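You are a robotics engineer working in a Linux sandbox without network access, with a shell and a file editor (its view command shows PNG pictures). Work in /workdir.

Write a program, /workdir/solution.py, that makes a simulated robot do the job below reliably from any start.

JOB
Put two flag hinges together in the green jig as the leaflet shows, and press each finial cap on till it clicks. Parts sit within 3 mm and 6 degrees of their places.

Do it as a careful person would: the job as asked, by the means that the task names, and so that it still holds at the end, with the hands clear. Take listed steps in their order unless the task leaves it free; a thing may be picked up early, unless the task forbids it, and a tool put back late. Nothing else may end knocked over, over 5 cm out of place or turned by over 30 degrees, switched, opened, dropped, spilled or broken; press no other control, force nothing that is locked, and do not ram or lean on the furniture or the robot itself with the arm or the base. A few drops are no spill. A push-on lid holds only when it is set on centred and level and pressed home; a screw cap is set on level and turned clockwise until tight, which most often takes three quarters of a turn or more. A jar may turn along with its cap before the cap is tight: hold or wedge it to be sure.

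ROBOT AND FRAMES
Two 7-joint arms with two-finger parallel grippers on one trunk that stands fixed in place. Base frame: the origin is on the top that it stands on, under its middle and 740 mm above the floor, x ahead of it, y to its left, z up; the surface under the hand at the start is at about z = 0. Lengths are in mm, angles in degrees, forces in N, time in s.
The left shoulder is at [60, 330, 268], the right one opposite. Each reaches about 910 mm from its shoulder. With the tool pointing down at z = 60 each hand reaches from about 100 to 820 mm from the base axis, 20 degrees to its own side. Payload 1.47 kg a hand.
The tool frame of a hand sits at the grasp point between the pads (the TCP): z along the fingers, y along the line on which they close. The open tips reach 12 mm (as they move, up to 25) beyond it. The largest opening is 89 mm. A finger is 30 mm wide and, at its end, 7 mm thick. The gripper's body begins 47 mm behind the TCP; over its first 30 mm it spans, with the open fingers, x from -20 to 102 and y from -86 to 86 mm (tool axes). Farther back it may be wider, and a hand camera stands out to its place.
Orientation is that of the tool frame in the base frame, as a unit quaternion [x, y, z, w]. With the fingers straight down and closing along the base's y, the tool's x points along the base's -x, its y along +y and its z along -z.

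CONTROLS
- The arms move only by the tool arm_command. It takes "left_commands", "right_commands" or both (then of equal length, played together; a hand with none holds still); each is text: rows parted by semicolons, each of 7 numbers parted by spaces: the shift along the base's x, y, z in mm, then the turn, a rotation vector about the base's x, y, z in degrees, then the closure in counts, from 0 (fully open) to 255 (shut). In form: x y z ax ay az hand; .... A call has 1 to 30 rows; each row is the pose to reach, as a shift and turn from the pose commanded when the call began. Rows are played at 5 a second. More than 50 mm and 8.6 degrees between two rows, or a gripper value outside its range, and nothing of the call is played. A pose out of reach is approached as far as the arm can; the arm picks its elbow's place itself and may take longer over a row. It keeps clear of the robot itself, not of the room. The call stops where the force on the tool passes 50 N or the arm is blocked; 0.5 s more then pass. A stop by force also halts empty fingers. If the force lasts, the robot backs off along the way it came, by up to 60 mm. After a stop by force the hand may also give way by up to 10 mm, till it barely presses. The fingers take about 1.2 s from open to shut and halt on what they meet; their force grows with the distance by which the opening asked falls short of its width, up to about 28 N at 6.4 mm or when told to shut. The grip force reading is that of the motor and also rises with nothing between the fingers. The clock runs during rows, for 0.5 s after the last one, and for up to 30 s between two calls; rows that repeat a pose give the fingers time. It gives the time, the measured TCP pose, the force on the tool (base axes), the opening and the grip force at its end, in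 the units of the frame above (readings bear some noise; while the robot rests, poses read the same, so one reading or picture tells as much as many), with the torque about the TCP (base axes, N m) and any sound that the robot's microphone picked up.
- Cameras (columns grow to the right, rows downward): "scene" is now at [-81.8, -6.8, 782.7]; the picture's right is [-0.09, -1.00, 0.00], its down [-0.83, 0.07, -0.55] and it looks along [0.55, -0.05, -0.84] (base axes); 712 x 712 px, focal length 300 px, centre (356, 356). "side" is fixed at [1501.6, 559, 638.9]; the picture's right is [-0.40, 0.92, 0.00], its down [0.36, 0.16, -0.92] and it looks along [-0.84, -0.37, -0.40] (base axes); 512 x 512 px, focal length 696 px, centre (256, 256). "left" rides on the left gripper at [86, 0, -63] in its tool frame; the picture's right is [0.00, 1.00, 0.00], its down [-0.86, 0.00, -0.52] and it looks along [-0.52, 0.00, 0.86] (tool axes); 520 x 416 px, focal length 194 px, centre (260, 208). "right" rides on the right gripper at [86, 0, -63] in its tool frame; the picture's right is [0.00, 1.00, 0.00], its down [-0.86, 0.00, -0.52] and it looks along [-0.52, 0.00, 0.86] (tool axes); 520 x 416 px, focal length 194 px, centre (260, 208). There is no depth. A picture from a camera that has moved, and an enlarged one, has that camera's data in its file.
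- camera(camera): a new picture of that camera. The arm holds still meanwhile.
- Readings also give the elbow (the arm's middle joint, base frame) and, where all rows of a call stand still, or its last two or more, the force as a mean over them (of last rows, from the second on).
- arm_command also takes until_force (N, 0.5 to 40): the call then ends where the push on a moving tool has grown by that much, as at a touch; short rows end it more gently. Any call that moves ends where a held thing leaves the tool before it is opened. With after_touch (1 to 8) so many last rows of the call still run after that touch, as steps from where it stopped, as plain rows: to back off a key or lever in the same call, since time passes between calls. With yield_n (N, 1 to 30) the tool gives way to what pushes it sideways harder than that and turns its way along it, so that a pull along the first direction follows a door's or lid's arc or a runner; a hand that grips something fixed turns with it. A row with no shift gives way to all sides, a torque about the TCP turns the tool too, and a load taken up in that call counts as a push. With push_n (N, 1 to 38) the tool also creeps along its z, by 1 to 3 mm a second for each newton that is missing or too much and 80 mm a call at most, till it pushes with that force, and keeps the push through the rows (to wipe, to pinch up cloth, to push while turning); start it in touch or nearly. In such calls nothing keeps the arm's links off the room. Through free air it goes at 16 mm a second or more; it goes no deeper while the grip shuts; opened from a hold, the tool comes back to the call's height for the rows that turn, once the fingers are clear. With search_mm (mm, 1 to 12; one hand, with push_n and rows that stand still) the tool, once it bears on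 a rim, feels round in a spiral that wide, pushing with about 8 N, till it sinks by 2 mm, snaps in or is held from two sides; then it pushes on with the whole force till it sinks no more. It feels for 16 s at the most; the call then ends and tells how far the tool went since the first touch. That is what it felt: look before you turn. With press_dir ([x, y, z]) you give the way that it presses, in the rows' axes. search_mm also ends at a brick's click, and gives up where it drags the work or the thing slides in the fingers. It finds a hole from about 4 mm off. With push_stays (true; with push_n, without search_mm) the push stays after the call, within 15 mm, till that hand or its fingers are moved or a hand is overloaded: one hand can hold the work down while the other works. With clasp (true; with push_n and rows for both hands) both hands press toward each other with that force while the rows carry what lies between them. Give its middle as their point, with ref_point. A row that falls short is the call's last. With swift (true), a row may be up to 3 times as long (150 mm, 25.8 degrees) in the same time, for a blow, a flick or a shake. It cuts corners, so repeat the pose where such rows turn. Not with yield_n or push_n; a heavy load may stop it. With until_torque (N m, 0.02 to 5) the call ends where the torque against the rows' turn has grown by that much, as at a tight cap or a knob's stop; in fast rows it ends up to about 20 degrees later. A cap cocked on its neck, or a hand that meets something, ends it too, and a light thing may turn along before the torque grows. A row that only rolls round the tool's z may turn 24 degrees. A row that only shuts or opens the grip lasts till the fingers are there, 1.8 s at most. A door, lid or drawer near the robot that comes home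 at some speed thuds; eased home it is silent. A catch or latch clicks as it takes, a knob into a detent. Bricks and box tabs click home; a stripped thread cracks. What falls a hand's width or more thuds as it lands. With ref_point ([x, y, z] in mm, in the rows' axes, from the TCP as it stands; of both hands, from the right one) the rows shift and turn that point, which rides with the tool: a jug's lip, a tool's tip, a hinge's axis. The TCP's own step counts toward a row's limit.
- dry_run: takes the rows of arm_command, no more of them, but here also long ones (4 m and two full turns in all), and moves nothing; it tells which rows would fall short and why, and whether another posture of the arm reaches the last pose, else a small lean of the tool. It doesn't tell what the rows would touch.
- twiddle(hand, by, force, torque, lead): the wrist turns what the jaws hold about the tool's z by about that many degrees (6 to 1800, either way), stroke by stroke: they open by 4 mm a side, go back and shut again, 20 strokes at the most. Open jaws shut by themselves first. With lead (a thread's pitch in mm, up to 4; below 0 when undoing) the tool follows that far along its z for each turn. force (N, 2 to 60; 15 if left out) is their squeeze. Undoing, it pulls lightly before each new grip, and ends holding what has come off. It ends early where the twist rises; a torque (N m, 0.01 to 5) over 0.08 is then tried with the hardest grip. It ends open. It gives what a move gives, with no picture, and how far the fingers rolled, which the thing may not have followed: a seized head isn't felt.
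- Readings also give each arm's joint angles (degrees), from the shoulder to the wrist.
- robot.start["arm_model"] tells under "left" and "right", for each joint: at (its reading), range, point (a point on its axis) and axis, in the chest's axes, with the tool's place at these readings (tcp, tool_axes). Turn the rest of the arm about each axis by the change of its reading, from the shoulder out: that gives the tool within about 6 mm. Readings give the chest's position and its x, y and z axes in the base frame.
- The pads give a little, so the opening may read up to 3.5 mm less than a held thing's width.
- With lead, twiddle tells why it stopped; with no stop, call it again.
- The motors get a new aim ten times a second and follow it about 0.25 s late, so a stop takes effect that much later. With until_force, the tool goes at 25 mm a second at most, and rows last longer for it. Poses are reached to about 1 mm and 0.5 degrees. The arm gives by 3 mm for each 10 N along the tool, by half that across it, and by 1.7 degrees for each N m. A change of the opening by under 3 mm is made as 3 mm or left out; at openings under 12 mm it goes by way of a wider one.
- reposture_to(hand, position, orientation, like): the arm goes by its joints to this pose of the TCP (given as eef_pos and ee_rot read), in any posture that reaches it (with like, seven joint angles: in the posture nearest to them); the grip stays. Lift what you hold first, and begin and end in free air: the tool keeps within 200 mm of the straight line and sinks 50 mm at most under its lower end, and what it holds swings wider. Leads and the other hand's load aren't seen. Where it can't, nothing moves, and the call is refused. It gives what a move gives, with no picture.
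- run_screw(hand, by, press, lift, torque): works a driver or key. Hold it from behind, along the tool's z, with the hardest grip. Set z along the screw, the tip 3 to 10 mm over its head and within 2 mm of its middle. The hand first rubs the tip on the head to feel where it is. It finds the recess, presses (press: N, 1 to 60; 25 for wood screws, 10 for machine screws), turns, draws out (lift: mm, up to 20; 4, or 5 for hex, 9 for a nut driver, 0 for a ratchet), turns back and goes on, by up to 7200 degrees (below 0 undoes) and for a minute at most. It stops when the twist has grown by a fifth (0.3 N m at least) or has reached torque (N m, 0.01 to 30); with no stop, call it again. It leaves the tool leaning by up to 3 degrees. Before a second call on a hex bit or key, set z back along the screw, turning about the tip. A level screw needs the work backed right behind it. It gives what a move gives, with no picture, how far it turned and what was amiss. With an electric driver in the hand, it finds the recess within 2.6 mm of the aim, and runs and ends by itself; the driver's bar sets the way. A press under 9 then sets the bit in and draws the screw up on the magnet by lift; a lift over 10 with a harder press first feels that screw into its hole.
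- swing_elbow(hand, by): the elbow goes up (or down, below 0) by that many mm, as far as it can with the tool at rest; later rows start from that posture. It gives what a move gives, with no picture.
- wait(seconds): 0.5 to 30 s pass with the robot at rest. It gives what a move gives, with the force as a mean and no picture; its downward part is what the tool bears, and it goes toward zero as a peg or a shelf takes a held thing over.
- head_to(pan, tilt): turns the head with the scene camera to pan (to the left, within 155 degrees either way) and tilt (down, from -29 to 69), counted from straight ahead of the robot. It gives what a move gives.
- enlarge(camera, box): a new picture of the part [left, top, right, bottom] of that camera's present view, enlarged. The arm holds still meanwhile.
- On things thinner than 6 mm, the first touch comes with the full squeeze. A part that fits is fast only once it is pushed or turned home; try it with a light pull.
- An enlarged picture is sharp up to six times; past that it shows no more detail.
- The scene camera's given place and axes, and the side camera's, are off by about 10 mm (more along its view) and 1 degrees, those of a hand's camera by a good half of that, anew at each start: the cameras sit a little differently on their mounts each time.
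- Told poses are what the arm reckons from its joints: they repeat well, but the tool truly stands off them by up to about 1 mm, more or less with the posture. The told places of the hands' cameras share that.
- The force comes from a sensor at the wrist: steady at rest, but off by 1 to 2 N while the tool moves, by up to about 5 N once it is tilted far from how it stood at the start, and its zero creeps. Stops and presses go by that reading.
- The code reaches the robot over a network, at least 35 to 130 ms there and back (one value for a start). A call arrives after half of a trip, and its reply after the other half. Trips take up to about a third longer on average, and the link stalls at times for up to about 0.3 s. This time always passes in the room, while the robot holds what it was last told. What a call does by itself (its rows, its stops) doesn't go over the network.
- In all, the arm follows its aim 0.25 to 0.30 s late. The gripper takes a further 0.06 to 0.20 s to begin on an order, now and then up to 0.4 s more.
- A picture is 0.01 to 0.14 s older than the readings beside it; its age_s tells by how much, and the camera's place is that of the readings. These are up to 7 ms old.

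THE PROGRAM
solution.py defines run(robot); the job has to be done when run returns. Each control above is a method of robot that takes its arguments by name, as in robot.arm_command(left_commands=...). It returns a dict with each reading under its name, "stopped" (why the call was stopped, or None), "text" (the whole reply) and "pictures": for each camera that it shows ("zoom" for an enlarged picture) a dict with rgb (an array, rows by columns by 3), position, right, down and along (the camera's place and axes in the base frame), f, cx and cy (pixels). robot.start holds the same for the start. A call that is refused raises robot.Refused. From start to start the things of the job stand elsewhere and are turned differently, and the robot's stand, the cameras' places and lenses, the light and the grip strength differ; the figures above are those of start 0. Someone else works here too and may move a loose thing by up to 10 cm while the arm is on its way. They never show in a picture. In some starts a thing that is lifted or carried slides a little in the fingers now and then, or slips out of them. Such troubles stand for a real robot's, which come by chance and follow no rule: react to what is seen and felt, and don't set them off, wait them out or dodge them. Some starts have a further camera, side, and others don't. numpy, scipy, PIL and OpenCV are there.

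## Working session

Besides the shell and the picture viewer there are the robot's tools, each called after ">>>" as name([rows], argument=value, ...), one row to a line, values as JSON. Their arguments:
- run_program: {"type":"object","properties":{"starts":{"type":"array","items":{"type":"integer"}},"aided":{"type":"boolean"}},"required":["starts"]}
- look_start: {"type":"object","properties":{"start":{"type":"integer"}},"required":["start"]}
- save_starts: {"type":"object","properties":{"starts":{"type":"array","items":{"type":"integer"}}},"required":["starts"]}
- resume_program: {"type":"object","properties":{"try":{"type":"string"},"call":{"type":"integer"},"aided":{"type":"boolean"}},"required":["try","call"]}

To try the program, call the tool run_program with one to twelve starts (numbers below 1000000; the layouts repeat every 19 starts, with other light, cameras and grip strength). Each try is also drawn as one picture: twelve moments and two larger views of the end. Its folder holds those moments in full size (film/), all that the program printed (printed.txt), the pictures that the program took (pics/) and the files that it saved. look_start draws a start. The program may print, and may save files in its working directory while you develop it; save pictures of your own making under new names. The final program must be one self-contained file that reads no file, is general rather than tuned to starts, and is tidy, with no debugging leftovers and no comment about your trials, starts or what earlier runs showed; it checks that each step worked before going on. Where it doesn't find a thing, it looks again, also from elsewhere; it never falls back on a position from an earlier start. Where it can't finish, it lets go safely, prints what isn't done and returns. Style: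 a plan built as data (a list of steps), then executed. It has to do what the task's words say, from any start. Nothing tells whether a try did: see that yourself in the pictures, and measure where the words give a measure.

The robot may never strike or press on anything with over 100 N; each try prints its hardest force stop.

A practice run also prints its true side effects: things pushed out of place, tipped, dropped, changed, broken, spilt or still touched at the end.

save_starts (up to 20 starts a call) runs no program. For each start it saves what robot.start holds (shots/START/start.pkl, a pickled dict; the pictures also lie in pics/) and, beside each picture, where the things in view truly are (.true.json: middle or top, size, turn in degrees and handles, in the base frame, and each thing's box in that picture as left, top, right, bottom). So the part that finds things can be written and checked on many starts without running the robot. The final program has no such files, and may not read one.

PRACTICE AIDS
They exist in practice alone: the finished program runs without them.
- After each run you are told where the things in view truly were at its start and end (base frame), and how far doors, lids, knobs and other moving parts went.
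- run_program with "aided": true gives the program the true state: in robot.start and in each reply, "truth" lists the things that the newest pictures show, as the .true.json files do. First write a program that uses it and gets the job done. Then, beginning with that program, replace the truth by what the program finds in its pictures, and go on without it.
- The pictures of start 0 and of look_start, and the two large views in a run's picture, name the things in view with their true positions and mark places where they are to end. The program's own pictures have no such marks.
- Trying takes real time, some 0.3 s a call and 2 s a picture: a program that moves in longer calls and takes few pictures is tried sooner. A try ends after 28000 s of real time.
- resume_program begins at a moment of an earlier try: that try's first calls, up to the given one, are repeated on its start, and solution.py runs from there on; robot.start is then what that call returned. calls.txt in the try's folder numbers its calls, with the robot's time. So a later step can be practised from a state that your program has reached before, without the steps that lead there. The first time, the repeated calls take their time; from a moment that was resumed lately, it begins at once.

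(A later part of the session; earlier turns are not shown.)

```bash
cd /workdir && cat src/pz_job.py; cat dev/lib.py | head -150
```

```text
# ---------------------------------------------------------------- the job

GOOD_ENOUGH = (14, 30, 75)      # the costs under which no further route of one, two or three transfers is looked for


@dataclass(frozen=True)
class Seat:
    """A part's place in one of the two hinges."""
    name: str
    kind: Kind
    bottom: float           # the height of its underside
    floor: float            # the fingers stay over this height
    flag: float             # degrees from pointing outward
    end: int                # 0 or 1: at which end of the jig

    def __str__(self):
        return f"{self.name} of hinge {self.end + 1}"

    @property
    def depth(self):
        return (JIG_TOP if self.kind is PIN else PIN_TIP) - self.bottom

    def at(self, jig):
        height = self.bottom + self.kind.height / 2
        return jig.at @ turn(Z, 180 * self.end) @ shift(SOCKET_X, 0, height) @ turn(Z, self.flag)

    def goal(self, jig):
        poses = self.at(jig) @ (SPINS if self.kind.round else SPINS[:1])
        return Goal(poses, self.floor, self.depth)


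LAYERS = [("pin", PIN, SOCKET_FLOOR, 40, 0), ("lower leaf", LEAF, 18, 36, 0), ("thrust ring", RING, 58, 50, 0),
          ("upper leaf", LEAF, 66, 84, 180), ("washer", WASHER, 106, 100, 0), ("cap", CAP, 112, 102, 0)]
SEATS = [Seat(*layer, end) for layer in LAYERS for end in (0, 1)]
LAST_SEATS = {seat.kind: seat for seat in SEATS}


class Fitter:
    """Does the steps of the plan."""

    def __init__(self, robot):
        self.rig, self.bench = Rig(robot), Bench()
        self.mover = Mover(self.rig, self.bench)
        self.lookout, self.planner = Lookout(self.mover), Planner(self.mover)
        self.hands = Hands(self.planner)
        self.clicked = {}       # seat -> whether its part clicked as it was put there

    def aim(self, arm, seat):
        """How far off its known place the socket or the tip of the pin is seen."""
        place = seat.at(self.bench.jig)[:3, 3]
        if seat.kind is PIN:
            mark, point = self.bench.jig, place * [1, 1, 0] + JIG_TOP * Z
        else:
            mark = self.bench.mounted[SEATS[seat.end]]
            point = carry(mark.at, (PIN.height / 2 - 4) * Z)
        view = arm.view(point, 24)
        view.robot_parts.append(arm.load.placed(arm.at @ arm.load.at))
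        seen = fit_closely(view, mark, ACROSS_ONLY, self.bench.besides(mark))
        log("aim", seen.middle - mark.middle, "%.2f" % seen.score)
        if seen.score < 0.3 or seen.offset_from(mark) > 5:
            seen = mark
        return (carry(seen.at @ inverse(mark.at), point) - place) * [1, 1, 0]

    def best_route(self, seat):
        """The first transfer of the best route by which a part can get to a seat, or None."""
        goal = seat.goal(self.bench.jig)
        parts = sorted(self.bench.loose(seat.kind), key=lambda part: distance(part.at, goal.poses[0]))
        best = None
        for (hops, good_enough), part in itertools.product(enumerate(GOOD_ENOUGH, 1), parts):
            if not best or best.cost > good_enough:
                best = cheapest([best, self.planner.route(part, goal, hops)])
        return best

    def aside(self, part):
        """A transfer that puts a part down on a free spot, at best one from which it goes to a seat; or None."""
        goal = LAST_SEATS[part.kind].goal(self.bench.jig)
        return self.planner.route(part, goal, 2) or next(self.planner.stops(part), None)

    def next_transfer(self, seat):
        """Takes a part toward a seat, or else moves one that keeps a hand from doing so."""
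        transfer, due = self.best_route(seat), self.bench.loose(seat.kind)
        for other in self.bench.loose(*PARTS):
            if not transfer and any(0 < distance(part.at, other.at) < 130 for part in due):
                with self.bench.supposing(without=[other]):
                    helps = self.best_route(seat)
                transfer = helps and self.aside(other)
        if not transfer:
            for part in due:
                self.lookout.examine(part)
            raise Trouble(f"no {seat.kind.name} " + ("can be taken there" if due else "is found"))
        return transfer

    def will_be_shut_in(self, part):
        """Whether the hinges, as far as they are built by then, will keep the hands from a part."""
        seat, jig = LAST_SEATS[part.kind], self.bench.jig
        if jig.clearance(part.middle[None])[0] > 110:
            return False
        with self.bench.supposing(also=[Thing(other.kind, other.at(jig)) for other in SEATS[:SEATS.index(seat)]]):
            return not (self.planner.route(part, seat.goal(jig), 1) or any(self.planner.stops(part)))

    def find_on_pin(self, seat):
        """Looks from two sides for a part at a seat or higher up its pin; notes it if it is there."""
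        due = Thing(seat.kind, seat.at(self.bench.jig))
        views = self.lookout.views_of(due.at[:3, 3], 280, 100)
        coarse = [view.shrunk(2) for view in views]
        rises, angles = np.arange(0, seat.depth + 1, 4), np.arange(0, 360, 360 if seat.kind.round else 7.5)
        guesses = [due.placed(lifted(due.at, rise) @ turn(Z, angle)) for rise, angle in grid(rises, angles)]
        guesses = guesses[:1] + sorted(guesses[1:], key=lambda guess: -agreement(coarse, guess, self.bench.things))[:8]
        for guess in guesses:
            fit(views, {guess: THREADED}, self.bench.things, blurs=(6, 4, 3, 2, 1.5, 1))
            guess.score = agreement(coarse, guess, self.bench.things)
        part = max(guesses, key=lambda guess: guess.score)
        log("on pin", desc(part), part.score, part.offset_from(due))
        if part.score > 0.55:
            self.bench.things.append(part)
            if part.offset_from(due) < HOME:
                self.bench.mounted[seat] = part

    def check_seat(self, arm, seat, part):
        """Sees that a part that was let go is in its seat."""
        seen = fit_closely(arm.view(part.middle, part.shape.radius + 12), part, ACROSS, self.bench.things)
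        log("check", seen.middle - part.middle, rotation_vector(part.at, seen.at), "%.2f" % seen.score)
        if seen.score > 0.5 and seen.offset_from(part) < 2 and part.lowest < seat.bottom + HOME:
            self.bench.things.append(part)
            self.bench.mounted[seat] = part
        else:
            self.find_on_pin(seat)
        if seat not in self.bench.mounted:
            raise Trouble(f"the {seat.name} is not seen in its place")

    def carry_out(self, transfer, seat=None):
        """Makes a transfer. If it goes wrong, empties the hand and finds out where the part now is."""
        arm, part = transfer.arm, transfer.part
        log_transfer(transfer)
        try:
            self.hands.pick(transfer)
            if transfer.goal.depth:
                self.check_seat(arm, seat, self.hands.put(arm, transfer.goal, transfer.put, lambda: self.aim(arm, seat)))
            else:
                self.lookout.examined.add(self.hands.put_by(arm, transfer.goal, transfer.put))
        except Trouble as trouble:
            log("TROUBLE", trouble)
            place = arm.at[:3, 3]
            if part in self.bench.things:
                place = part.middle
                self.planner.failures += [transfer.pick.at] * (part not in self.hands.unseen)
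                self.lookout.examine(part)
            elif arm.holds():
                self.planner.failures.append(transfer.put.at)
                self.lookout.examine(self.hands.set_down(arm))
            elif arm.load:
                arm.load = None
                if transfer.goal.depth and np.linalg.norm((place - transfer.end[:3, 3])[:2]) < 70:
                    self.find_on_pin(seat)
            self.lookout.take_stock([part.kind], place)
            raise

    def put_aside(self, parts):
        for part in parts:
            transfer = part in self.bench.things and self.aside(part)
            if transfer:
                self.carry_out(transfer)

    def empty_hands(self):
        for arm in self.rig.arms:
            if arm.holds():
                self.lookout.examine(self.hands.set_down(arm))
            arm.load = None

    def get_bearings(self):
        self.lookout.get_bearings()

    def find_parts(self):
        self.lookout.take_stock(PARTS, self.bench.jig.middle)

    def make_room(self):
        self.put_aside(self.bench.on_jig())
        self.put_aside(filter(self.will_be_shut_in, self.bench.loose(LEAF, RING, WASHER, CAP)))

    def mount(self, seat):
        for _ in range(6):
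            if not self.bench.loose(seat.kind):
                self.lookout.take_stock([seat.kind], self.bench.jig.middle)
            self.put_aside(self.bench.on_jig())
            clicks = self.rig.clicks
            self.carry_out(self.next_transfer(seat), seat)
            if seat in self.bench.mounted:
                self.clicked[seat] = self.rig.clicks > clicks
                return
        raise Trouble(f"the {seat.name} gets no nearer to its place")

    def press(self, seat):
        if seat not in self.bench.mounted:
            self.mount(seat)
        cap, clicks = self.bench.mounted[seat], self.rig.clicks
        if self.clicked[seat]:
            return
        if not self.hands.press(cap):
            del self.bench.mounted[seat]
            self.lookout.examine(cap)
            raise Trouble("the cap is not felt on its pin")
        if self.rig.clicks == clicks:
            raise Trouble("the cap did not click")

    def look_over(self, end):
        """Sees from two sides that all the parts of a hinge are in their places."""
        seats = [seat for seat in SEATS if seat.end == end and seat.kind is not PIN]
        views = self.lookout.views_of(SEATS[end].at(self.bench.jig)[:3, 3] + 15 * Z, 300, 85)
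        for seat in seats:
            part = self.bench.mounted[seat]
            seen = [fit_closely(view, part, ACROSS, self.bench.besides(part)) for view in views]
            log("over", seat.name, ["%.2f %.1f" % (one.score, one.offset_from(part)) for one in seen])
            if not any(one.score > 0.3 and one.offset_from(part) < HOME for one in seen):
                raise Trouble(f"the {seat.name} is not seen in its place")

    def stand_clear(self):
        """Empties the hands and takes them out of the way."""
        with suppress(Trouble):
            self.empty_hands()
        for arm in self.rig.arms:
            self.mover.park(arm)


@dataclass(frozen=True)
class Step:
    """One step of the plan; its action checks its own work, and raises Trouble where that fell short."""
    title: str
    action: Callable
    arguments: tuple = ()
    tries: int = 8


PLAN = [
    Step("find the jig and set up the cameras", Fitter.get_bearings, tries=2),
    Step("find the parts", Fitter.find_parts, tries=2),
    Step("make room for the hinges", Fitter.make_room),
    *(Step(f"put the {seat} in its place", Fitter.mount, (seat,)) for seat in SEATS),
    *(Step(f"press the {seat} on till it clicks", Fitter.press, (seat,), 4) for seat in SEATS if seat.kind is CAP),
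    *(Step(f"see that hinge {end + 1} is whole", Fitter.look_over, (end,), 2) for end in (0, 1)),
]


def perform(fitter, step):
    """Tries a step till it works, or has failed too often; tells whether it worked."""
    for _ in range(step.tries):
        log_step(fitter, step)
        try:
            fitter.empty_hands()
            step.action(fitter, *step.arguments)
            return True
        except Trouble as trouble:
            print(f"Trying to {step.title}: {trouble}.")
    return False


def run(robot):
    fitter, steps = Fitter(robot), list(PLAN)
    while steps and perform(fitter, steps[0]):
        steps.pop(0)
    fitter.stand_clear()
    print("\n".join(f"Not done: {step.title}." for step in steps) or "Both hinges are together and capped.")
import glob,json,pickle,sys,os,time
for _f in sorted(glob.glob('/workdir/src/p*.py')): exec(compile(open(_f).read(),_f,'exec'))
exec(open('/workdir/dev/rec.py').read())
np.set_printoptions(precision=2,suppress=True,linewidth=170)
def load(path,mount,parts=()):
    c=json.load(open(path+'.json')); c['rgb']=cv2.imread(path+'.png')[...,::-1]
    return View(c,mount,parts)
def draw(view,things,others=(),k=1,gamma=.8,label=None):
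    im=cv2.resize(view.rgb[...,::-1],None,fx=k,fy=k,interpolation=cv2.INTER_CUBIC); im=(255*(im/255.)**gamma).astype(np.uint8)
    for t in things:
        P,px,n,w=view.outline(t,view.screens(t,[*things,*others]))
        if not len(px): continue
        m,tr=view.misfit(px,n,1.0)
        for p,a,b in zip(px,m,tr):
            q=((p+.5)*k-.5)
            cv2.circle(im,(int(q[0]*16),int(q[1]*16)),14,(0,255,0) if b>.5 and abs(a)<1 else (0,0,255),-1,cv2.LINE_AA,4)
    if label: cv2.putText(im,label,(4,14),0,.5,(0,255,255),1)
    return im
def sheet(ims,cols,out='/workdir/dev/v.png'):
    H=max(i.shape[0] for i in ims);W=max(i.shape[1] for i in ims)
    ims=[np.pad(i,((0,H-i.shape[0]),(0,W-i.shape[1]),(0,0))) for i in ims]
    while len(ims)%cols: ims.append(ims[0]*0)
    cv2.imwrite(out,np.vstack([np.hstack(ims[i:i+cols]) for i in range(0,len(ims),cols)]))
def six(T): return np.r_[T[:3,3],Rotation.from_matrix(T[:3,:3]).as_rotvec(degrees=True)]
def fitdims(views,thing,build,dims,free,blur=1.0,others=()):
    "one Gauss-Newton step on the named dimensions"
    A=[];B=[];W=[]
    sh=build(**dims); sh2=[build(**{**dims,k:dims[k]+1e-4}) for k in free]
    for v in views:
        eye=carry(inverse(thing.at),v.eye)
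        P,T,seen=sh.edges(eye); P=carry(thing.at,P);T=T@thing.at[:3,:3].T
        seen&=v.sees(P,others)
        if not seen.any(): continue
        px=v.project(P[seen]); n=unit(v.project(P[seen]+.1*T[seen])-px)[:,::-1]*[1,-1]
        m,tr=v.misfit(px,n,blur)
        A.append(np.stack([((v.project(carry(thing.at,s.edges(eye)[0][seen]))-px)*n).sum(1)/1e-4 for s in sh2],1));B.append(m);W.append(tr)
    A,B,W=map(np.concatenate,(A,B,W))
    d=np.linalg.solve((A.T*W)@A+np.eye(len(free))*1.,(A.T*W)@B)
    for k,x in zip(free,d): dims[k]+=x
    thing.shape=build(**dims)
    return np.sqrt((W*B*B).sum()/W.sum())
def show(d): print({k:round(float(v),2) for k,v in d.items()})
def truth_of(s):
    out={}
    for f in glob.glob(f'/workdir/shots/{s%19}/pics/*.true.json')+glob.glob(f'/workdir/shots/{s%19+19}/pics/*.true.json'):
        j=json.load(open(f))
        for t in (j if isinstance(j,list) else j['things']): out[(t['name'],*np.round(np.array(t['centre'])/3))]=t
    return list(out.values())
def records(d):
    f=open(d+'/rec.pkl','rb'); start=pickle.load(f); R=[]
    while True:
        try: R.append(pickle.load(f))
        except EOFError: return start,R
def unslim(r): return {**r,'pictures':{k:{**p,'rgb':cv2.imdecode(p['rgb'],1)} for k,p in r.get('pictures',{}).items()}}
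class Fake:
    class Refused(Exception): pass
    def __init__(s,start): s.start=start
def views_of(d,want=None):
    "rig and {call number: View (with .arm,.tool,.gap,.truth,.joints)}"
    start,R=records(d); rig=Rig(Fake(start)); V={}; n=start.get('first',0)
    for name,kw,r in R:
        if isinstance(r,str): continue
        n+=1
        if name in('camera','enlarge'):
            if want is not None and n not in want: continue
            arm={a.side:a for a in rig.arms}.get(kw['camera'])
            v=View(list(unslim(r)['pictures'].values())[0],arm.mount if arm else Mount(),rig.bodies() if arm else ())
            v.arm=arm; v.truth=r.get('truth'); v.n=n; v.whole=name=='camera'
            if arm: v.tool=arm.at; v.gap=arm.gap; v.joints=arm.joints
            V[n]=v
        else: rig.readings.update(r)
    return rig,V
def rundir(s): return sorted(glob.glob(f'/workdir/runs/*_start{s}'))[-1]
def calib(V,rig):
    out=[]
    for arm in rig.arms:
        vs=[v for v in V.values() if v.arm is arm and not v.whole][:4]
        for v in vs: v.robot_parts=[]; v.told=arm.camera
        F=[obstacle(FINGER,finger_frames(v.gap)[i%2]) for i,v in enumerate(vs)]
        out.append(fit_mount(vs,F)); arm.F=F
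        for v in vs: del V[v.n]
    return np.array(out)
def true_things(V):
    T={}
    for v in V.values():
        for t in v.truth or (): T[(t['name'],*np.round(np.array(t['centre'])/4))]=t
    return list(T.values())
def survey_data(s):
    "calibrated tiles and a bench with the fixtures (cached)"
    rig,V=views_of(glob.glob(f'/workdir/runs/00[89]_start{s}')[0]); TT=true_things(V); f=f'/tmp/sv{s}.pkl'
    FX=(JIG,LEAFLET,PIN_BOARD,LEAF_BOARD); b=Bench()
    W=[v for v in V.values() if v.arm and v.whole]; T=[V[v.n+1] for v in W]
    if not os.path.exists(f):
        calib(V,rig)
        J=b.find_fixture(W,JIG,np.array([250,0]),600); b.things.append(J)
        fit(T,{J:ON_TOP_NEARLY},mounts={a.mount:SWIVEL for a in rig.arms},blurs=(6,5,4,3,3,2,2,1.5,1.5,1,1))
        for k,nm in zip(FX[1:],('hinge pair','pin board','leaf board')):
            t=[t for t in TT if nm in t['name']][-1]; B=Thing(k,level_poses(np.array([[*t['centre'][:2],t['yaw']]]))[0]); fit(W+T,{B:ON_TOP},b.things); b.things.append(B)
        fit(T,{t:ON_TOP for t in b.tops},mounts={a.mount:SWIVEL for a in rig.arms})
        pickle.dump(([a.mount.error for a in rig.arms],[t.at for t in b.things]),open(f,'wb'))
    E,A=pickle.load(open(f,'rb'))
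    for a,e in zip(rig.arms,E): a.mount.error=e
    for v in T: v.__dict__.pop('free',None)
    b.things=[Thing(k,a) for k,a in zip(FX,A)]
    return b,T,[t for t in TT if KN.get(t['name']) in PARTS]
def at_state(run,n,want=None,state_run=None):
    "Fitter in a saved state, and the run's views on its mounts"
    d=f'/workdir/runs/{run}'; rig,V=views_of(d,want); F=Fitter(rig.robot); load_state(F,f'/workdir/runs/{state_run or run}/state_{n}.pkl')
    for a,b in zip(rig.arms,F.rig.arms): a.mount.error=b.mount.error
    return F,V
def draw_strays(v,things,extra=()):
    S=Strays(v,things); im=draw(v,[*things,*extra]); im[S.edges]=(255,255,0); return im
def crop(v,im,p,r,k=1,size=250):
    c=(v.project(np.array(p,float))+.5)*k-.5; z=size/(2*r*v.scale(np.array(p,float))*k)
    return cv2.warpAffine(im,np.array([[z,0,size/2-z*c[0]],[0,z,size/2-z*c[1]]]),(size,size),flags=cv2.INTER_CUBIC)
def state(run,n):
    d=glob.glob(f'/workdir/runs/{run}*')[0]; st=pickle.load(open(d+'/rec.pkl','rb')); F=Fitter(Fake(st)); load_state(F,f'{d}/state_{n}.pkl'); return F
def loads(run,kinds=None):
    "(n, in-hand view, load, true centre in the tool frame, truth, tool)"
    d=f'/workdir/runs/{run}'; L=[]; f=open(d+'/loads.pkl','rb')
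    while True:
        try: L.append(pickle.load(f))
        except EOFError: break
    L=[l for l in L if not kinds or l[1] in kinds]
    F,V=at_state(run,max(int(x.split('_')[-1][:-4]) for x in glob.glob(d+'/state_*')),{l[0] for l in L}); out=[]
    for n,k,at,w in L:
        v=V[n]; t=Thing(ALLK[k],at); c=[x for x in v.truth or () if KN.get(x['name']) is t.kind]
        x=min(c,key=lambda x:np.linalg.norm(x['centre']-carry(v.tool,t.middle)),default=None)
        out.append((n,v.arm.in_hand(v,[obstacle(gripper_shape(round(w))),*(obstacle(FINGER,a) for a in finger_frames(w))]),t,x and carry(inverse(v.tool),x['centre']),x,v.tool))
    return out
def plan_view(F,c,r=200,size=500,extra=()):
    im=np.full((size,size,3),255,np.uint8); k=size/2/r
    def dots(P,col):
        for p in P: cv2.circle(im,(int(size/2-(p[1]-c[1])*k),int(size/2-(p[0]-c[0])*k)),1,col,-1)
    for t in [*F.mover.shoulders.values(),*TRUNK]: dots(carry(t.at,t.shape.skin(8)),(200,200,200))
    for t in F.bench.things: dots(carry(t.at,t.shape.skin(4)),(0,0,255) if t.kind in PARTS else (0,150,0))
    for P in extra: dots(P,(255,0,0))
    return im
def last(r): return max(int(x.split('_')[-1][:-4]) for x in glob.glob(f'/workdir/runs/{r}/state_*'))
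def why(F,part,goal,top=14):
    from collections import Counter
    grips,pick=F.planner.picks(part,goal); M=F.mover; C=Counter()
    for g in grips:
        at=part.at@g.at; cloud=closing_cloud(g.pinch.width,g.opening)
        for arm in F.rig.arms:
            obs=[M.shoulders[arm],*M.obstacles(arm)]; r=[cloud.room(at[None],[o],3)[0] for o in obs]; i=int(np.argmin(r))
            if cloud.room(at[None],[],3)[0]<-.6: w='table'
            elif r[i]<-.6: w=f'{obs[i].kind.name}{i}'
            elif pick(g,arm): w='OK '+arm.side
            elif not any(True for _ in M.postures(arm,at[None],np.zeros(1))): w='no posture'
```

View /workdir/runs/030_start75/film.png

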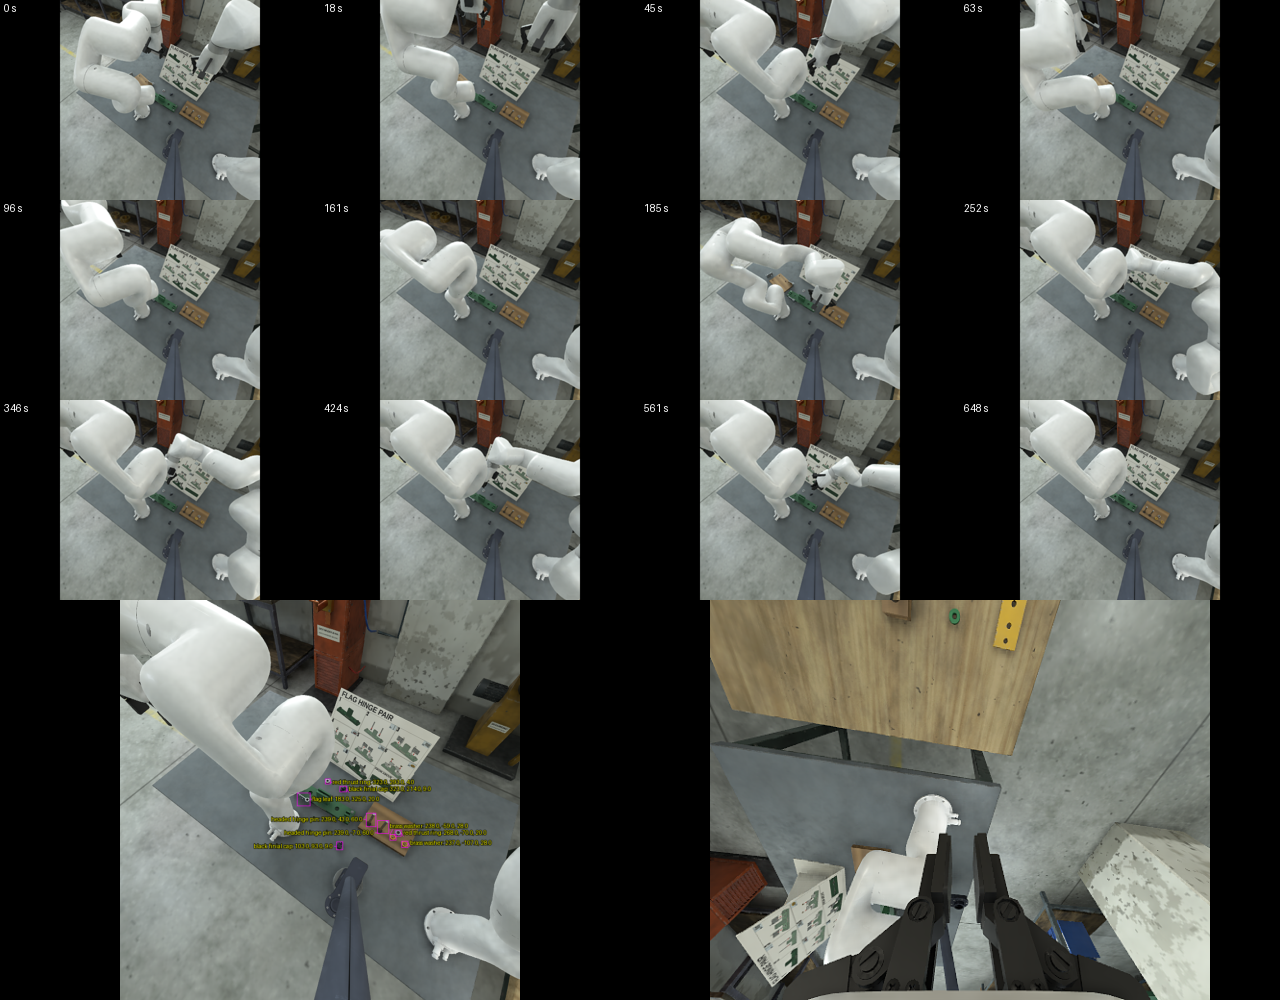

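```bash
cd /workdir && cat src/p2_shapes.py; sed -n 150,200p dev/lib.py; cat dev/rec.py
```

```text
# ---------------------------------------------------------------- the things of the job

JIG_TOP, SOCKET_FLOOR, SOCKET_X = 17.0, 8.0, 68.0
PIN_HEAD = 10.0
PIN_HOLES, WASHER_PEGS = [(-72, -35, 4), (-22, -35, 4)], [(30, -35, 26), (78, -35, 26)]


def jig_shape():
    shape = Shape(3).box((-140, -32, 0), (140, 32, JIG_TOP))
    for end in (np.eye(4), turn(Z, 180)):
        for x0, x1 in ((108, 126), (-126, -108)):
            shape.block((x0, 2, JIG_TOP), (x1, 11, 30), end).block((x0, 4.2, JIG_TOP), (x1, 11, 34), end)
            shape.prism(x0, x1, [(2, JIG_TOP), (11, JIG_TOP), (11, 34), (4.2, 34), (2, 30)], end)
        shape.block((-28, 2, JIG_TOP), (28, 11, 78), end).block((-28, 4.2, JIG_TOP), (28, 11, 82), end)
        shape.circle(9.4, (0, 1), (-1, 0), end @ shift(SOCKET_X, 0, JIG_TOP))
        for y in (-22, 22):
            shape.circle(6.4, (0, 1), (1, 0), end @ shift(128, y, 18.5))
    half = [(11, JIG_TOP), (11, 82), (4.2, 82), (2, 78), (2, 64.5)]
    shape.prism(-28, 28, [(-11, JIG_TOP), *half, *((-y, z) for y, z in half[:0:-1])])
    return shape.block((-28, -11, JIG_TOP), (28, 11, 64.5))


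def pin_board_shape():
    shape = Shape(3).box((-100, -70, 0), (100, 70, 16))
    for x, y, _ in PIN_HOLES:
        shape.circle(10, (0, 1), (-1, 0), shift(x, y, 16))
    for x, y, z in WASHER_PEGS:
        shape.tube(8, 16, z, at=shift(x, y)).tube(4.5, z, 33, at=shift(x, y))
        shape.circle(4.5, (0, 1), (1, 0), shift(x, y, 33))
    return shape


def leaf_board_shape():
    shape = Shape(3).box((-100, -70, 0), (100, 70, 12))
    for x, y in itertools.product((-75, 20), (-40, 40)):
        shape.tube(4, 12, 26, at=shift(x, y)).lathe([(0, 12), (4, 12), (4, 26), (0, 26)], [1, 2], x, y)
    return shape


def leaflet_shape():
    shape = Shape(6).box((-210, 0, -1.5), (210, 301, 0), shift(0, -96.7, 5.3) @ turn(X, 59.8))
    return shape.block((-214, -101, 0), (214, 103, 5)).block((-30, 0, 0), (30, 97, 170))


def pin_shape():
    foot, neck, tip = -55.5, PIN_HEAD - 55.5, 55.5
    profile = [(0, foot), (8.5, foot), (9, foot + 0.5), (9, neck - 0.5), (8.5, neck), (5, neck),
               (5, tip - 1.6), (3.5, tip), (0, tip)]
    shape = Shape(1.2).tube(9, foot + 0.5, neck - 0.5).tube(8.5, foot, neck)
    return shape.tube(5, neck, tip - 1.6).tube(3.5, tip - 1.6, tip).lathe(profile, [2, 3, 5, 6, 7])


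def leaf_shape():
    shape = Shape(1.2).tube(9, -20, 20, 6.1).tube(9, -19.2, 19.2, 5.3).box((8.8, -1.5, -20), (56, 1.5, 20))
    shape.lathe([(6.1, -20), (9, -20), (9, 20), (6.1, 20), (5.3, 19.2), (5.3, -19.2)], range(6))
    for (x, z), side in itertools.product([(29, 0), (43, 11), (43, -11)], (-1, 1)):
        shape.circle(2.95, (0, 1), (-1, 0), shift(x, 1.5 * side, z) @ turn(X, -90 * side))
    return shape


def ring_shape():
    half = [(11, 1.73), (11, 3.5), (10.5, 4), (6.1, 4), (5.3, 3.2)]
    shape = Shape(1.2).tube(10.5, -4, 4, 6.1).tube(11, -3.5, 3.5, 6.1).tube(11, -3.2, 3.2, 5.3)
    return shape.lathe([*half, *((r, -z) for r, z in half[::-1])], range(10))


def washer_shape():
    return Shape(1.2).tube(11, -2, 2, 5.9).lathe([(5.9, -2), (11, -2), (11, 2), (5.9, 2)], range(4))


def cap_shape():
    profile = [(6.05, -14), (8.85, -14), (8.85, -4.9), (8.85, 0), (5.05, 1.75), (7.45, 7.15), (5.05, 12.45),
               (0, 13.5), (0, -4), (5.1, -4), (5.1, -13.2)]
    shape = Shape(1.2).tube(8.85, -14, -4, 6.05).tube(8.85, -13.2, -4, 5.1).tube(8.85, -4, 0)
    shape.tube(5, 0, 12.45).tube(6.6, 5.3, 9).tube(2, 12, 13.1)
    return shape.lathe(profile, (0, 1, 2, 3, 10), rounded=(5, 6))


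def trunk_shapes():
    """The robot's fixed parts: the camera mast and the feet of both arms."""
    yield Shape(1).tube(52, 0, 86).block((-135, -28, 84), (71, 28, 107)).block((-135, -40, 48), (0, 60, 107))
    yield Shape(1).rod((0, 0, 106), (-165, 0, 700), 24)
    for y in (-330, 330):
        foot = Shape(1).tube(65, 0, 12, at=shift(60, y)).tube(48, 0, 190, at=shift(60, y))
        yield foot.block((-55, y - 28, 0), (60, y + 28, 70))


def finger_reach(gap):
    """How far the fingertips stand beyond the TCP at this opening."""
    return np.sqrt(55 ** 2 - (gap / 2 - 9) ** 2) - 29.9


def finger_frames(gap):
    """Each finger's frame: at its tip, in its pad's face, with y outward."""
    return [pose((0, side * gap / 2, finger_reach(gap)), np.diag([1.0, side, 1.0])) for side in (-1, 1)]


def finger_shape():
    shape = Shape(0.7).block((-15, 0, -38.5), (15, 2, -1.42)).block((-15.6, 2, -40), (15.6, 6.9, -2.4))
    shape.block((-12.5, 2, -2.4), (12.5, 6.9, 0)).block((-8, 6.9, -40), (8, 13.8, -6.5))
    shape.line((-15, 0, -35), (-15, 0, -5), -Y, -Y).line((-11, 0, -1.42), (11, 0, -1.42), -Y, -Y)
    shape.line((15.6, 2.5, -2.38), (15.6, 5.5, -2.38), X, X).line((16, 6.9, -30), (16, 6.9, -4), X, X)
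    shape.line((-16, 2.5, -40), (-16, 4, -40), -Z, -Z).line((16, 2.5, -40.1), (16, 5.5, -40.1), -Z, -Z)
    return shape.line((8, 13.8, -30), (8, 13.8, -13), X, X)


@lru_cache(maxsize=64)
def gripper_shape(gap):
    """The gripper behind its fingers, with its camera."""
    knuckle = 53 + 0.4 * gap
    shape = Shape(1).block((-17, -knuckle, -100), (17, knuckle, finger_reach(gap) - 64))
    for at in finger_frames(gap):
        shape.block((-14, 5, -52), (14, 22, -40.5), at).block((-17, 5, -66), (17, 36, -50), at)
    shape.block((-19, -45, -77), (19, 45, -47.2)).block((-30, -52, -110), (30, 52, -77))
    shape.block((-39, -52, -150), (39, 52, -110)).block((-56, -17, -121), (-30, 17, -82))
    shape.block((88, -16, -103), (106, 16, -63)).block((70, -16, -106), (112, 16, -76))
    return shape.block((38, -16, -132), (70, 16, -92))


def on_side(height, slope=0.0):
    """At rest with the axis along x, sloping down by some degrees."""
    return shift(z=height) @ turn(Y, 90 + slope)


GREEN, WOOD, LIGHT = (-2.4, 4, -1.6), (2.5, 0, -2.5), (1.2, 1.2, 1.2)
JIG = Kind("jig", jig_shape(), tint=GREEN)
PIN_BOARD = Kind("pin board", pin_board_shape(), tint=WOOD)
LEAF_BOARD = Kind("leaf board", leaf_board_shape(), tint=WOOD)
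BOARDS = (PIN_BOARD, LEAF_BOARD)
TOPS = (JIG, *BOARDS)
LEAFLET = Kind("leaflet", leaflet_shape(), tint=LIGHT)
FIXTURES = (*TOPS, LEAFLET)
FINGER = finger_shape()
BRACKET = Shape(1).block((19, -18, -54), (102, 18, -47))    # the room between the palm and the camera is not free
TRUNK = [obstacle(shape) for shape in trunk_shapes()]
KEPT_FREE = [obstacle(Shape(1).tube(88, 0, 50).tube(80, 50, 100).tube(72, 100, 160).tube(76, 160, 334), shift(60, y))
             for y in (-330, 330)]              # the robot does not let a hand come nearer to the foot of an arm
HEAD = obstacle(Shape(1).tube(110, 660, 840), shift(-140, 0))

PIN = Kind("pin", pin_shape(), 2, 111, round=True, rests=(shift(z=55.5), on_side(7.1, 2.3)))
LEAF = Kind("leaf", leaf_shape(), 4, 40, reversible=True, rests=(shift(z=20), on_side(9) @ turn(Z, 82.3)),
            leans=(-17, 17))
RING = Kind("thrust ring", ring_shape(), 2, 8, reversible=True, round=True, rests=(shift(z=4), on_side(11)),
            leans=(30, 60))
WASHER = Kind("washer", washer_shape(), 2, 4, reversible=True, round=True, rests=(shift(z=2), on_side(11)),
              leans=(30, 60))
CAP = Kind("cap", cap_shape(), 2, 28, round=True, rests=(shift(z=14), on_side(9), on_side(8.8, 11.5)), leans=(45, 68))
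PARTS = (PIN, LEAF, RING, WASHER, CAP)
PIN_TIP = SOCKET_FLOOR + PIN.height

# Where a part stands in a hole or hangs on a peg, and not on a top.
NESTS = {(PIN_BOARD, PIN): [(x, y, z + PIN.height / 2) for x, y, z in PIN_HOLES],
         (PIN_BOARD, WASHER): [(x, y, z + WASHER.height / 2) for x, y, z in WASHER_PEGS],
         (JIG, PIN): [(x, 0, SOCKET_FLOOR + PIN.height / 2) for x in (-SOCKET_X, SOCKET_X)]}
            elif not any(True for _ in M.postures(arm,at[None],np.zeros(1))): w='no posture'
            else: w='sweep'
            C[(g.pinch.width,w)]+=1
    print(sorted(C.items()))
def texts(run,*N):
    f=open(f'/workdir/runs/{run}/rec.pkl','rb'); pickle.load(f); n=0
    while n<max(N):
        r=pickle.load(f); n+= not isinstance(r[2],str)
        if n in N and not isinstance(r[2],str):
            h=r[1].get('hand') or ('left' if 'left_commands' in r[1] else 'right')
            print(n,r[0],h,r[2].get(h+'_eef_pos'),r[2].get(h+'_joint angles'),[l for l in r[2]['text'].split('\n') if not l.startswith(('left_','right_','time_s','chest','head pan')) and 'joints allow' not in l])
def timeline(run,name,tol=2.5,lo=0,hi=1e9):
    f=open(f'/workdir/runs/{run}/rec.pkl','rb'); pickle.load(f); n=0; seen=[]
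    while n<hi:
        try: r=pickle.load(f)
        except EOFError: break
        if isinstance(r[2],str): continue
        n+=1
        for t in r[2].get('truth') or ():
            if name in t['name'] and all(np.linalg.norm(np.subtract(t['centre'],c))>tol for c in seen):
                seen.append(t['centre'])
                if n>=lo: print(n,r[0][:4],t['centre'],t.get('yaw'),t.get('tilt'),end='; ')
    print()


# ---- development recorder
import pickle, time, contextlib, traceback
np.set_printoptions(precision=1, suppress=True, linewidth=170)
def six(T): return np.r_[T[:3,3],Rotation.from_matrix(T[:3,:3]).as_rotvec(degrees=True)]
class Recorder:
    def __init__(s, robot):
        s._r=robot; s.start=robot.start; s.Refused=robot.Refused; s.n=0; s.f=open('rec.pkl','wb'); s.c=open('cmds.txt','w')
        pickle.dump(robot.start,s.f); s.truth=None; s.seen={}
    def __getattr__(s, name):
        def call(**kw):
            try: r=getattr(s._r,name)(**kw)
            except s.Refused as e:
                pickle.dump((name,kw,str(e)),s.f); print('REFUSED',name,str(e)[:200]); raise
            s.n+=1
            if r.get('truth'): s.truth=r['truth']; s.seen.update({(t['name'],*np.round(np.array(t['centre'])/4)):t for t in s.truth})
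            slim={**r,'pictures':{k:{**p,'rgb':cv2.imencode('.png',p['rgb'],[cv2.IMWRITE_PNG_COMPRESSION,1])[1]} for k,p in r.get('pictures',{}).items()}}
            pickle.dump((name,kw,slim),s.f); s.f.flush()
            h=kw.get('hand') or ('left' if 'left_commands' in kw else 'right' if 'right_commands' in kw else None)
            if h:
                rows=kw.get(h+'_commands','').split(';')
                extra=[l for l in r['text'].split('\n') if not l.startswith(('left','right','time_s','chest','head pan'))]
                print(s.n,r['time_s'],name[:4],h[0],len(rows),rows[-1],{k:v for k,v in kw.items() if k in('until_force','push_n','search_mm','yield_n')} or '','->',r[h+'_eef_pos'],'F',r[h+'_contact_force'],'gap',r[h+'_finger_gap'],r[h+'_gripper_force'],'dq %.0f'%np.abs(np.subtract(kw['like'],r[h+'_joint angles'])).max() if 'like' in kw else '','STOP' if r['stopped'] else '',' '.join(extra)[:400],file=s.c)
            else: print(s.n,name,kw,file=s.c)
            s.c.flush()
            return r
        return call
def recorded(main):
    def run(robot):
        t=time.time()
        with contextlib.redirect_stdout(open('out.txt','w',buffering=1)):
            try: main(Recorder(robot))
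            except Exception: print(traceback.format_exc())
            print('wall %.0f cpu %.0f'%(time.time()-t,time.process_time()))
    return run
KN={'headed hinge pin':PIN,'flag leaf':LEAF,'red thrust ring':RING,'brass washer':WASHER,'black finial cap':CAP,'wooden pin board':PIN_BOARD,'wooden leaf board':LEAF_BOARD,'flag hinge pair leaflet':LEAFLET}
def desc(t): return '%s %s tilt %.0f s%.1f'%(t.kind.name,t.middle.round(1),angle_between(t.at[:3,2],Z),t.score)
def compare(robot,bench):
    for t in bench.things:
        c=[x for x in robot.seen.values() if KN.get(x['name']) is t.kind]
        if c: x=min(c,key=lambda x:np.linalg.norm(x['centre']-t.middle)); print(desc(t),'| off',(t.middle-x['centre']).round(1),'tilt',x.get('tilt'))
        else: print(desc(t))
ROBOT=None
def log(*a): print('  ',ROBOT.n if ROBOT else '',*a)
def log_transfer(t):
    log('transfer',t.arm.side,desc(t.part),'w',t.grip.pinch.width,t.grip.opening,'hold',inverse(t.grip.at)[:3,3],'tilts %.0f %.0f'%tuple(np.sign(s.at[2,0]+1e-6)*angle_between(s.at[:3,2],-Z) for s in(t.pick,t.put)),'cost %.1f'%t.cost,'to',t.end[:3,3].round(),'cpu %.0f'%time.process_time())
ALLK={k.name:k for k in PARTS+FIXTURES}
def save_state(F):
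    b=F.bench; n=F.rig.robot.n
    pickle.dump(dict(things=[(t.kind.name,t.at,t.score) for t in b.things],mounted={SEATS.index(k):b.things.index(t) for k,t in b.mounted.items()},
        errors=[a.mount.error for a in F.rig.arms],closure=[a.closure for a in F.rig.arms],working=[a.side for a in F.mover.working],n=n,extra=getattr(F,'pressed',None),
        parked={a.side:[(t.at,[(s.at,s.half,s.round) for s in t.shape.solids]) for t in v] for a,v in F.mover.parked.items()},
        readings={k:v for k,v in F.rig.readings.items() if k not in('pictures','truth')}),open(f'state_{n}.pkl','wb'))
def load_state(F,path):
    d=pickle.load(open(path,'rb')); b=F.bench
    b.things=[Thing(ALLK[k],a,sc) for k,a,sc in d['things']]; b.mounted={SEATS[k]:b.things[i] for k,i in d['mounted'].items()}
    for a,e,c in zip(F.rig.arms,d['errors'],d['closure']):
        a.mount.error=e; a.closure=c; F.mover.parked[a]=[]
        for at,so in d['parked'][a.side]:
            sh=Shape(1); sh.solids=[Solid(*x) for x in so]; F.mover.parked[a].append(obstacle(sh,at))
    F.rig.readings.update(d['readings']); F.mover.working=[a for a in F.rig.arms if a.side in d['working']]; F.rig.robot.n=d['n']
    for a in F.rig.arms: a.aim=a.at
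def fitter(robot,resume=None):
    global ROBOT
    ROBOT=robot
    if resume: robot.start=pickle.load(open(f'/workdir/runs/{resume[0]}/rec.pkl','rb')); robot.f.seek(0); robot.f.truncate(); pickle.dump({**robot.start,'first':resume[1]},robot.f)
    F=Fitter(robot)
    if resume: load_state(F,f'/workdir/runs/{resume[0]}/state_{resume[1]}.pkl')
    return F
def log_step(F,step):
    print('==',F.rig.robot.n,step.title,F.rig.readings['time_s'])
    if F.bench.all(JIG): F.pressed=PLAN.index(step); save_state(F)
    if step is PLAN[2]: compare(F.rig.robot,F.bench)
def job(robot,resume=None):
    F=fitter(robot,resume); steps=list(PLAN)
    if resume:
        steps=steps[pickle.load(open(f'/workdir/runs/{resume[0]}/state_{resume[1]}.pkl','rb'))['extra'] or resume[2]:]
        F.lookout.examined=set(F.bench.things); F.clicked={s:False for s in F.bench.mounted}
    while steps and perform(F,steps[0]): steps.pop(0)
    F.stand_clear()
    print('RESULT',"Not done: "+steps[0].title if steps else 'ok',F.rig.readings['time_s'],'clicks',F.rig.clicks)
def log_load(arm,load):
    if ROBOT: pickle.dump((ROBOT.n,load.kind.name,load.at,arm.grip.pinch.width),open('loads.pkl','ab'))
```

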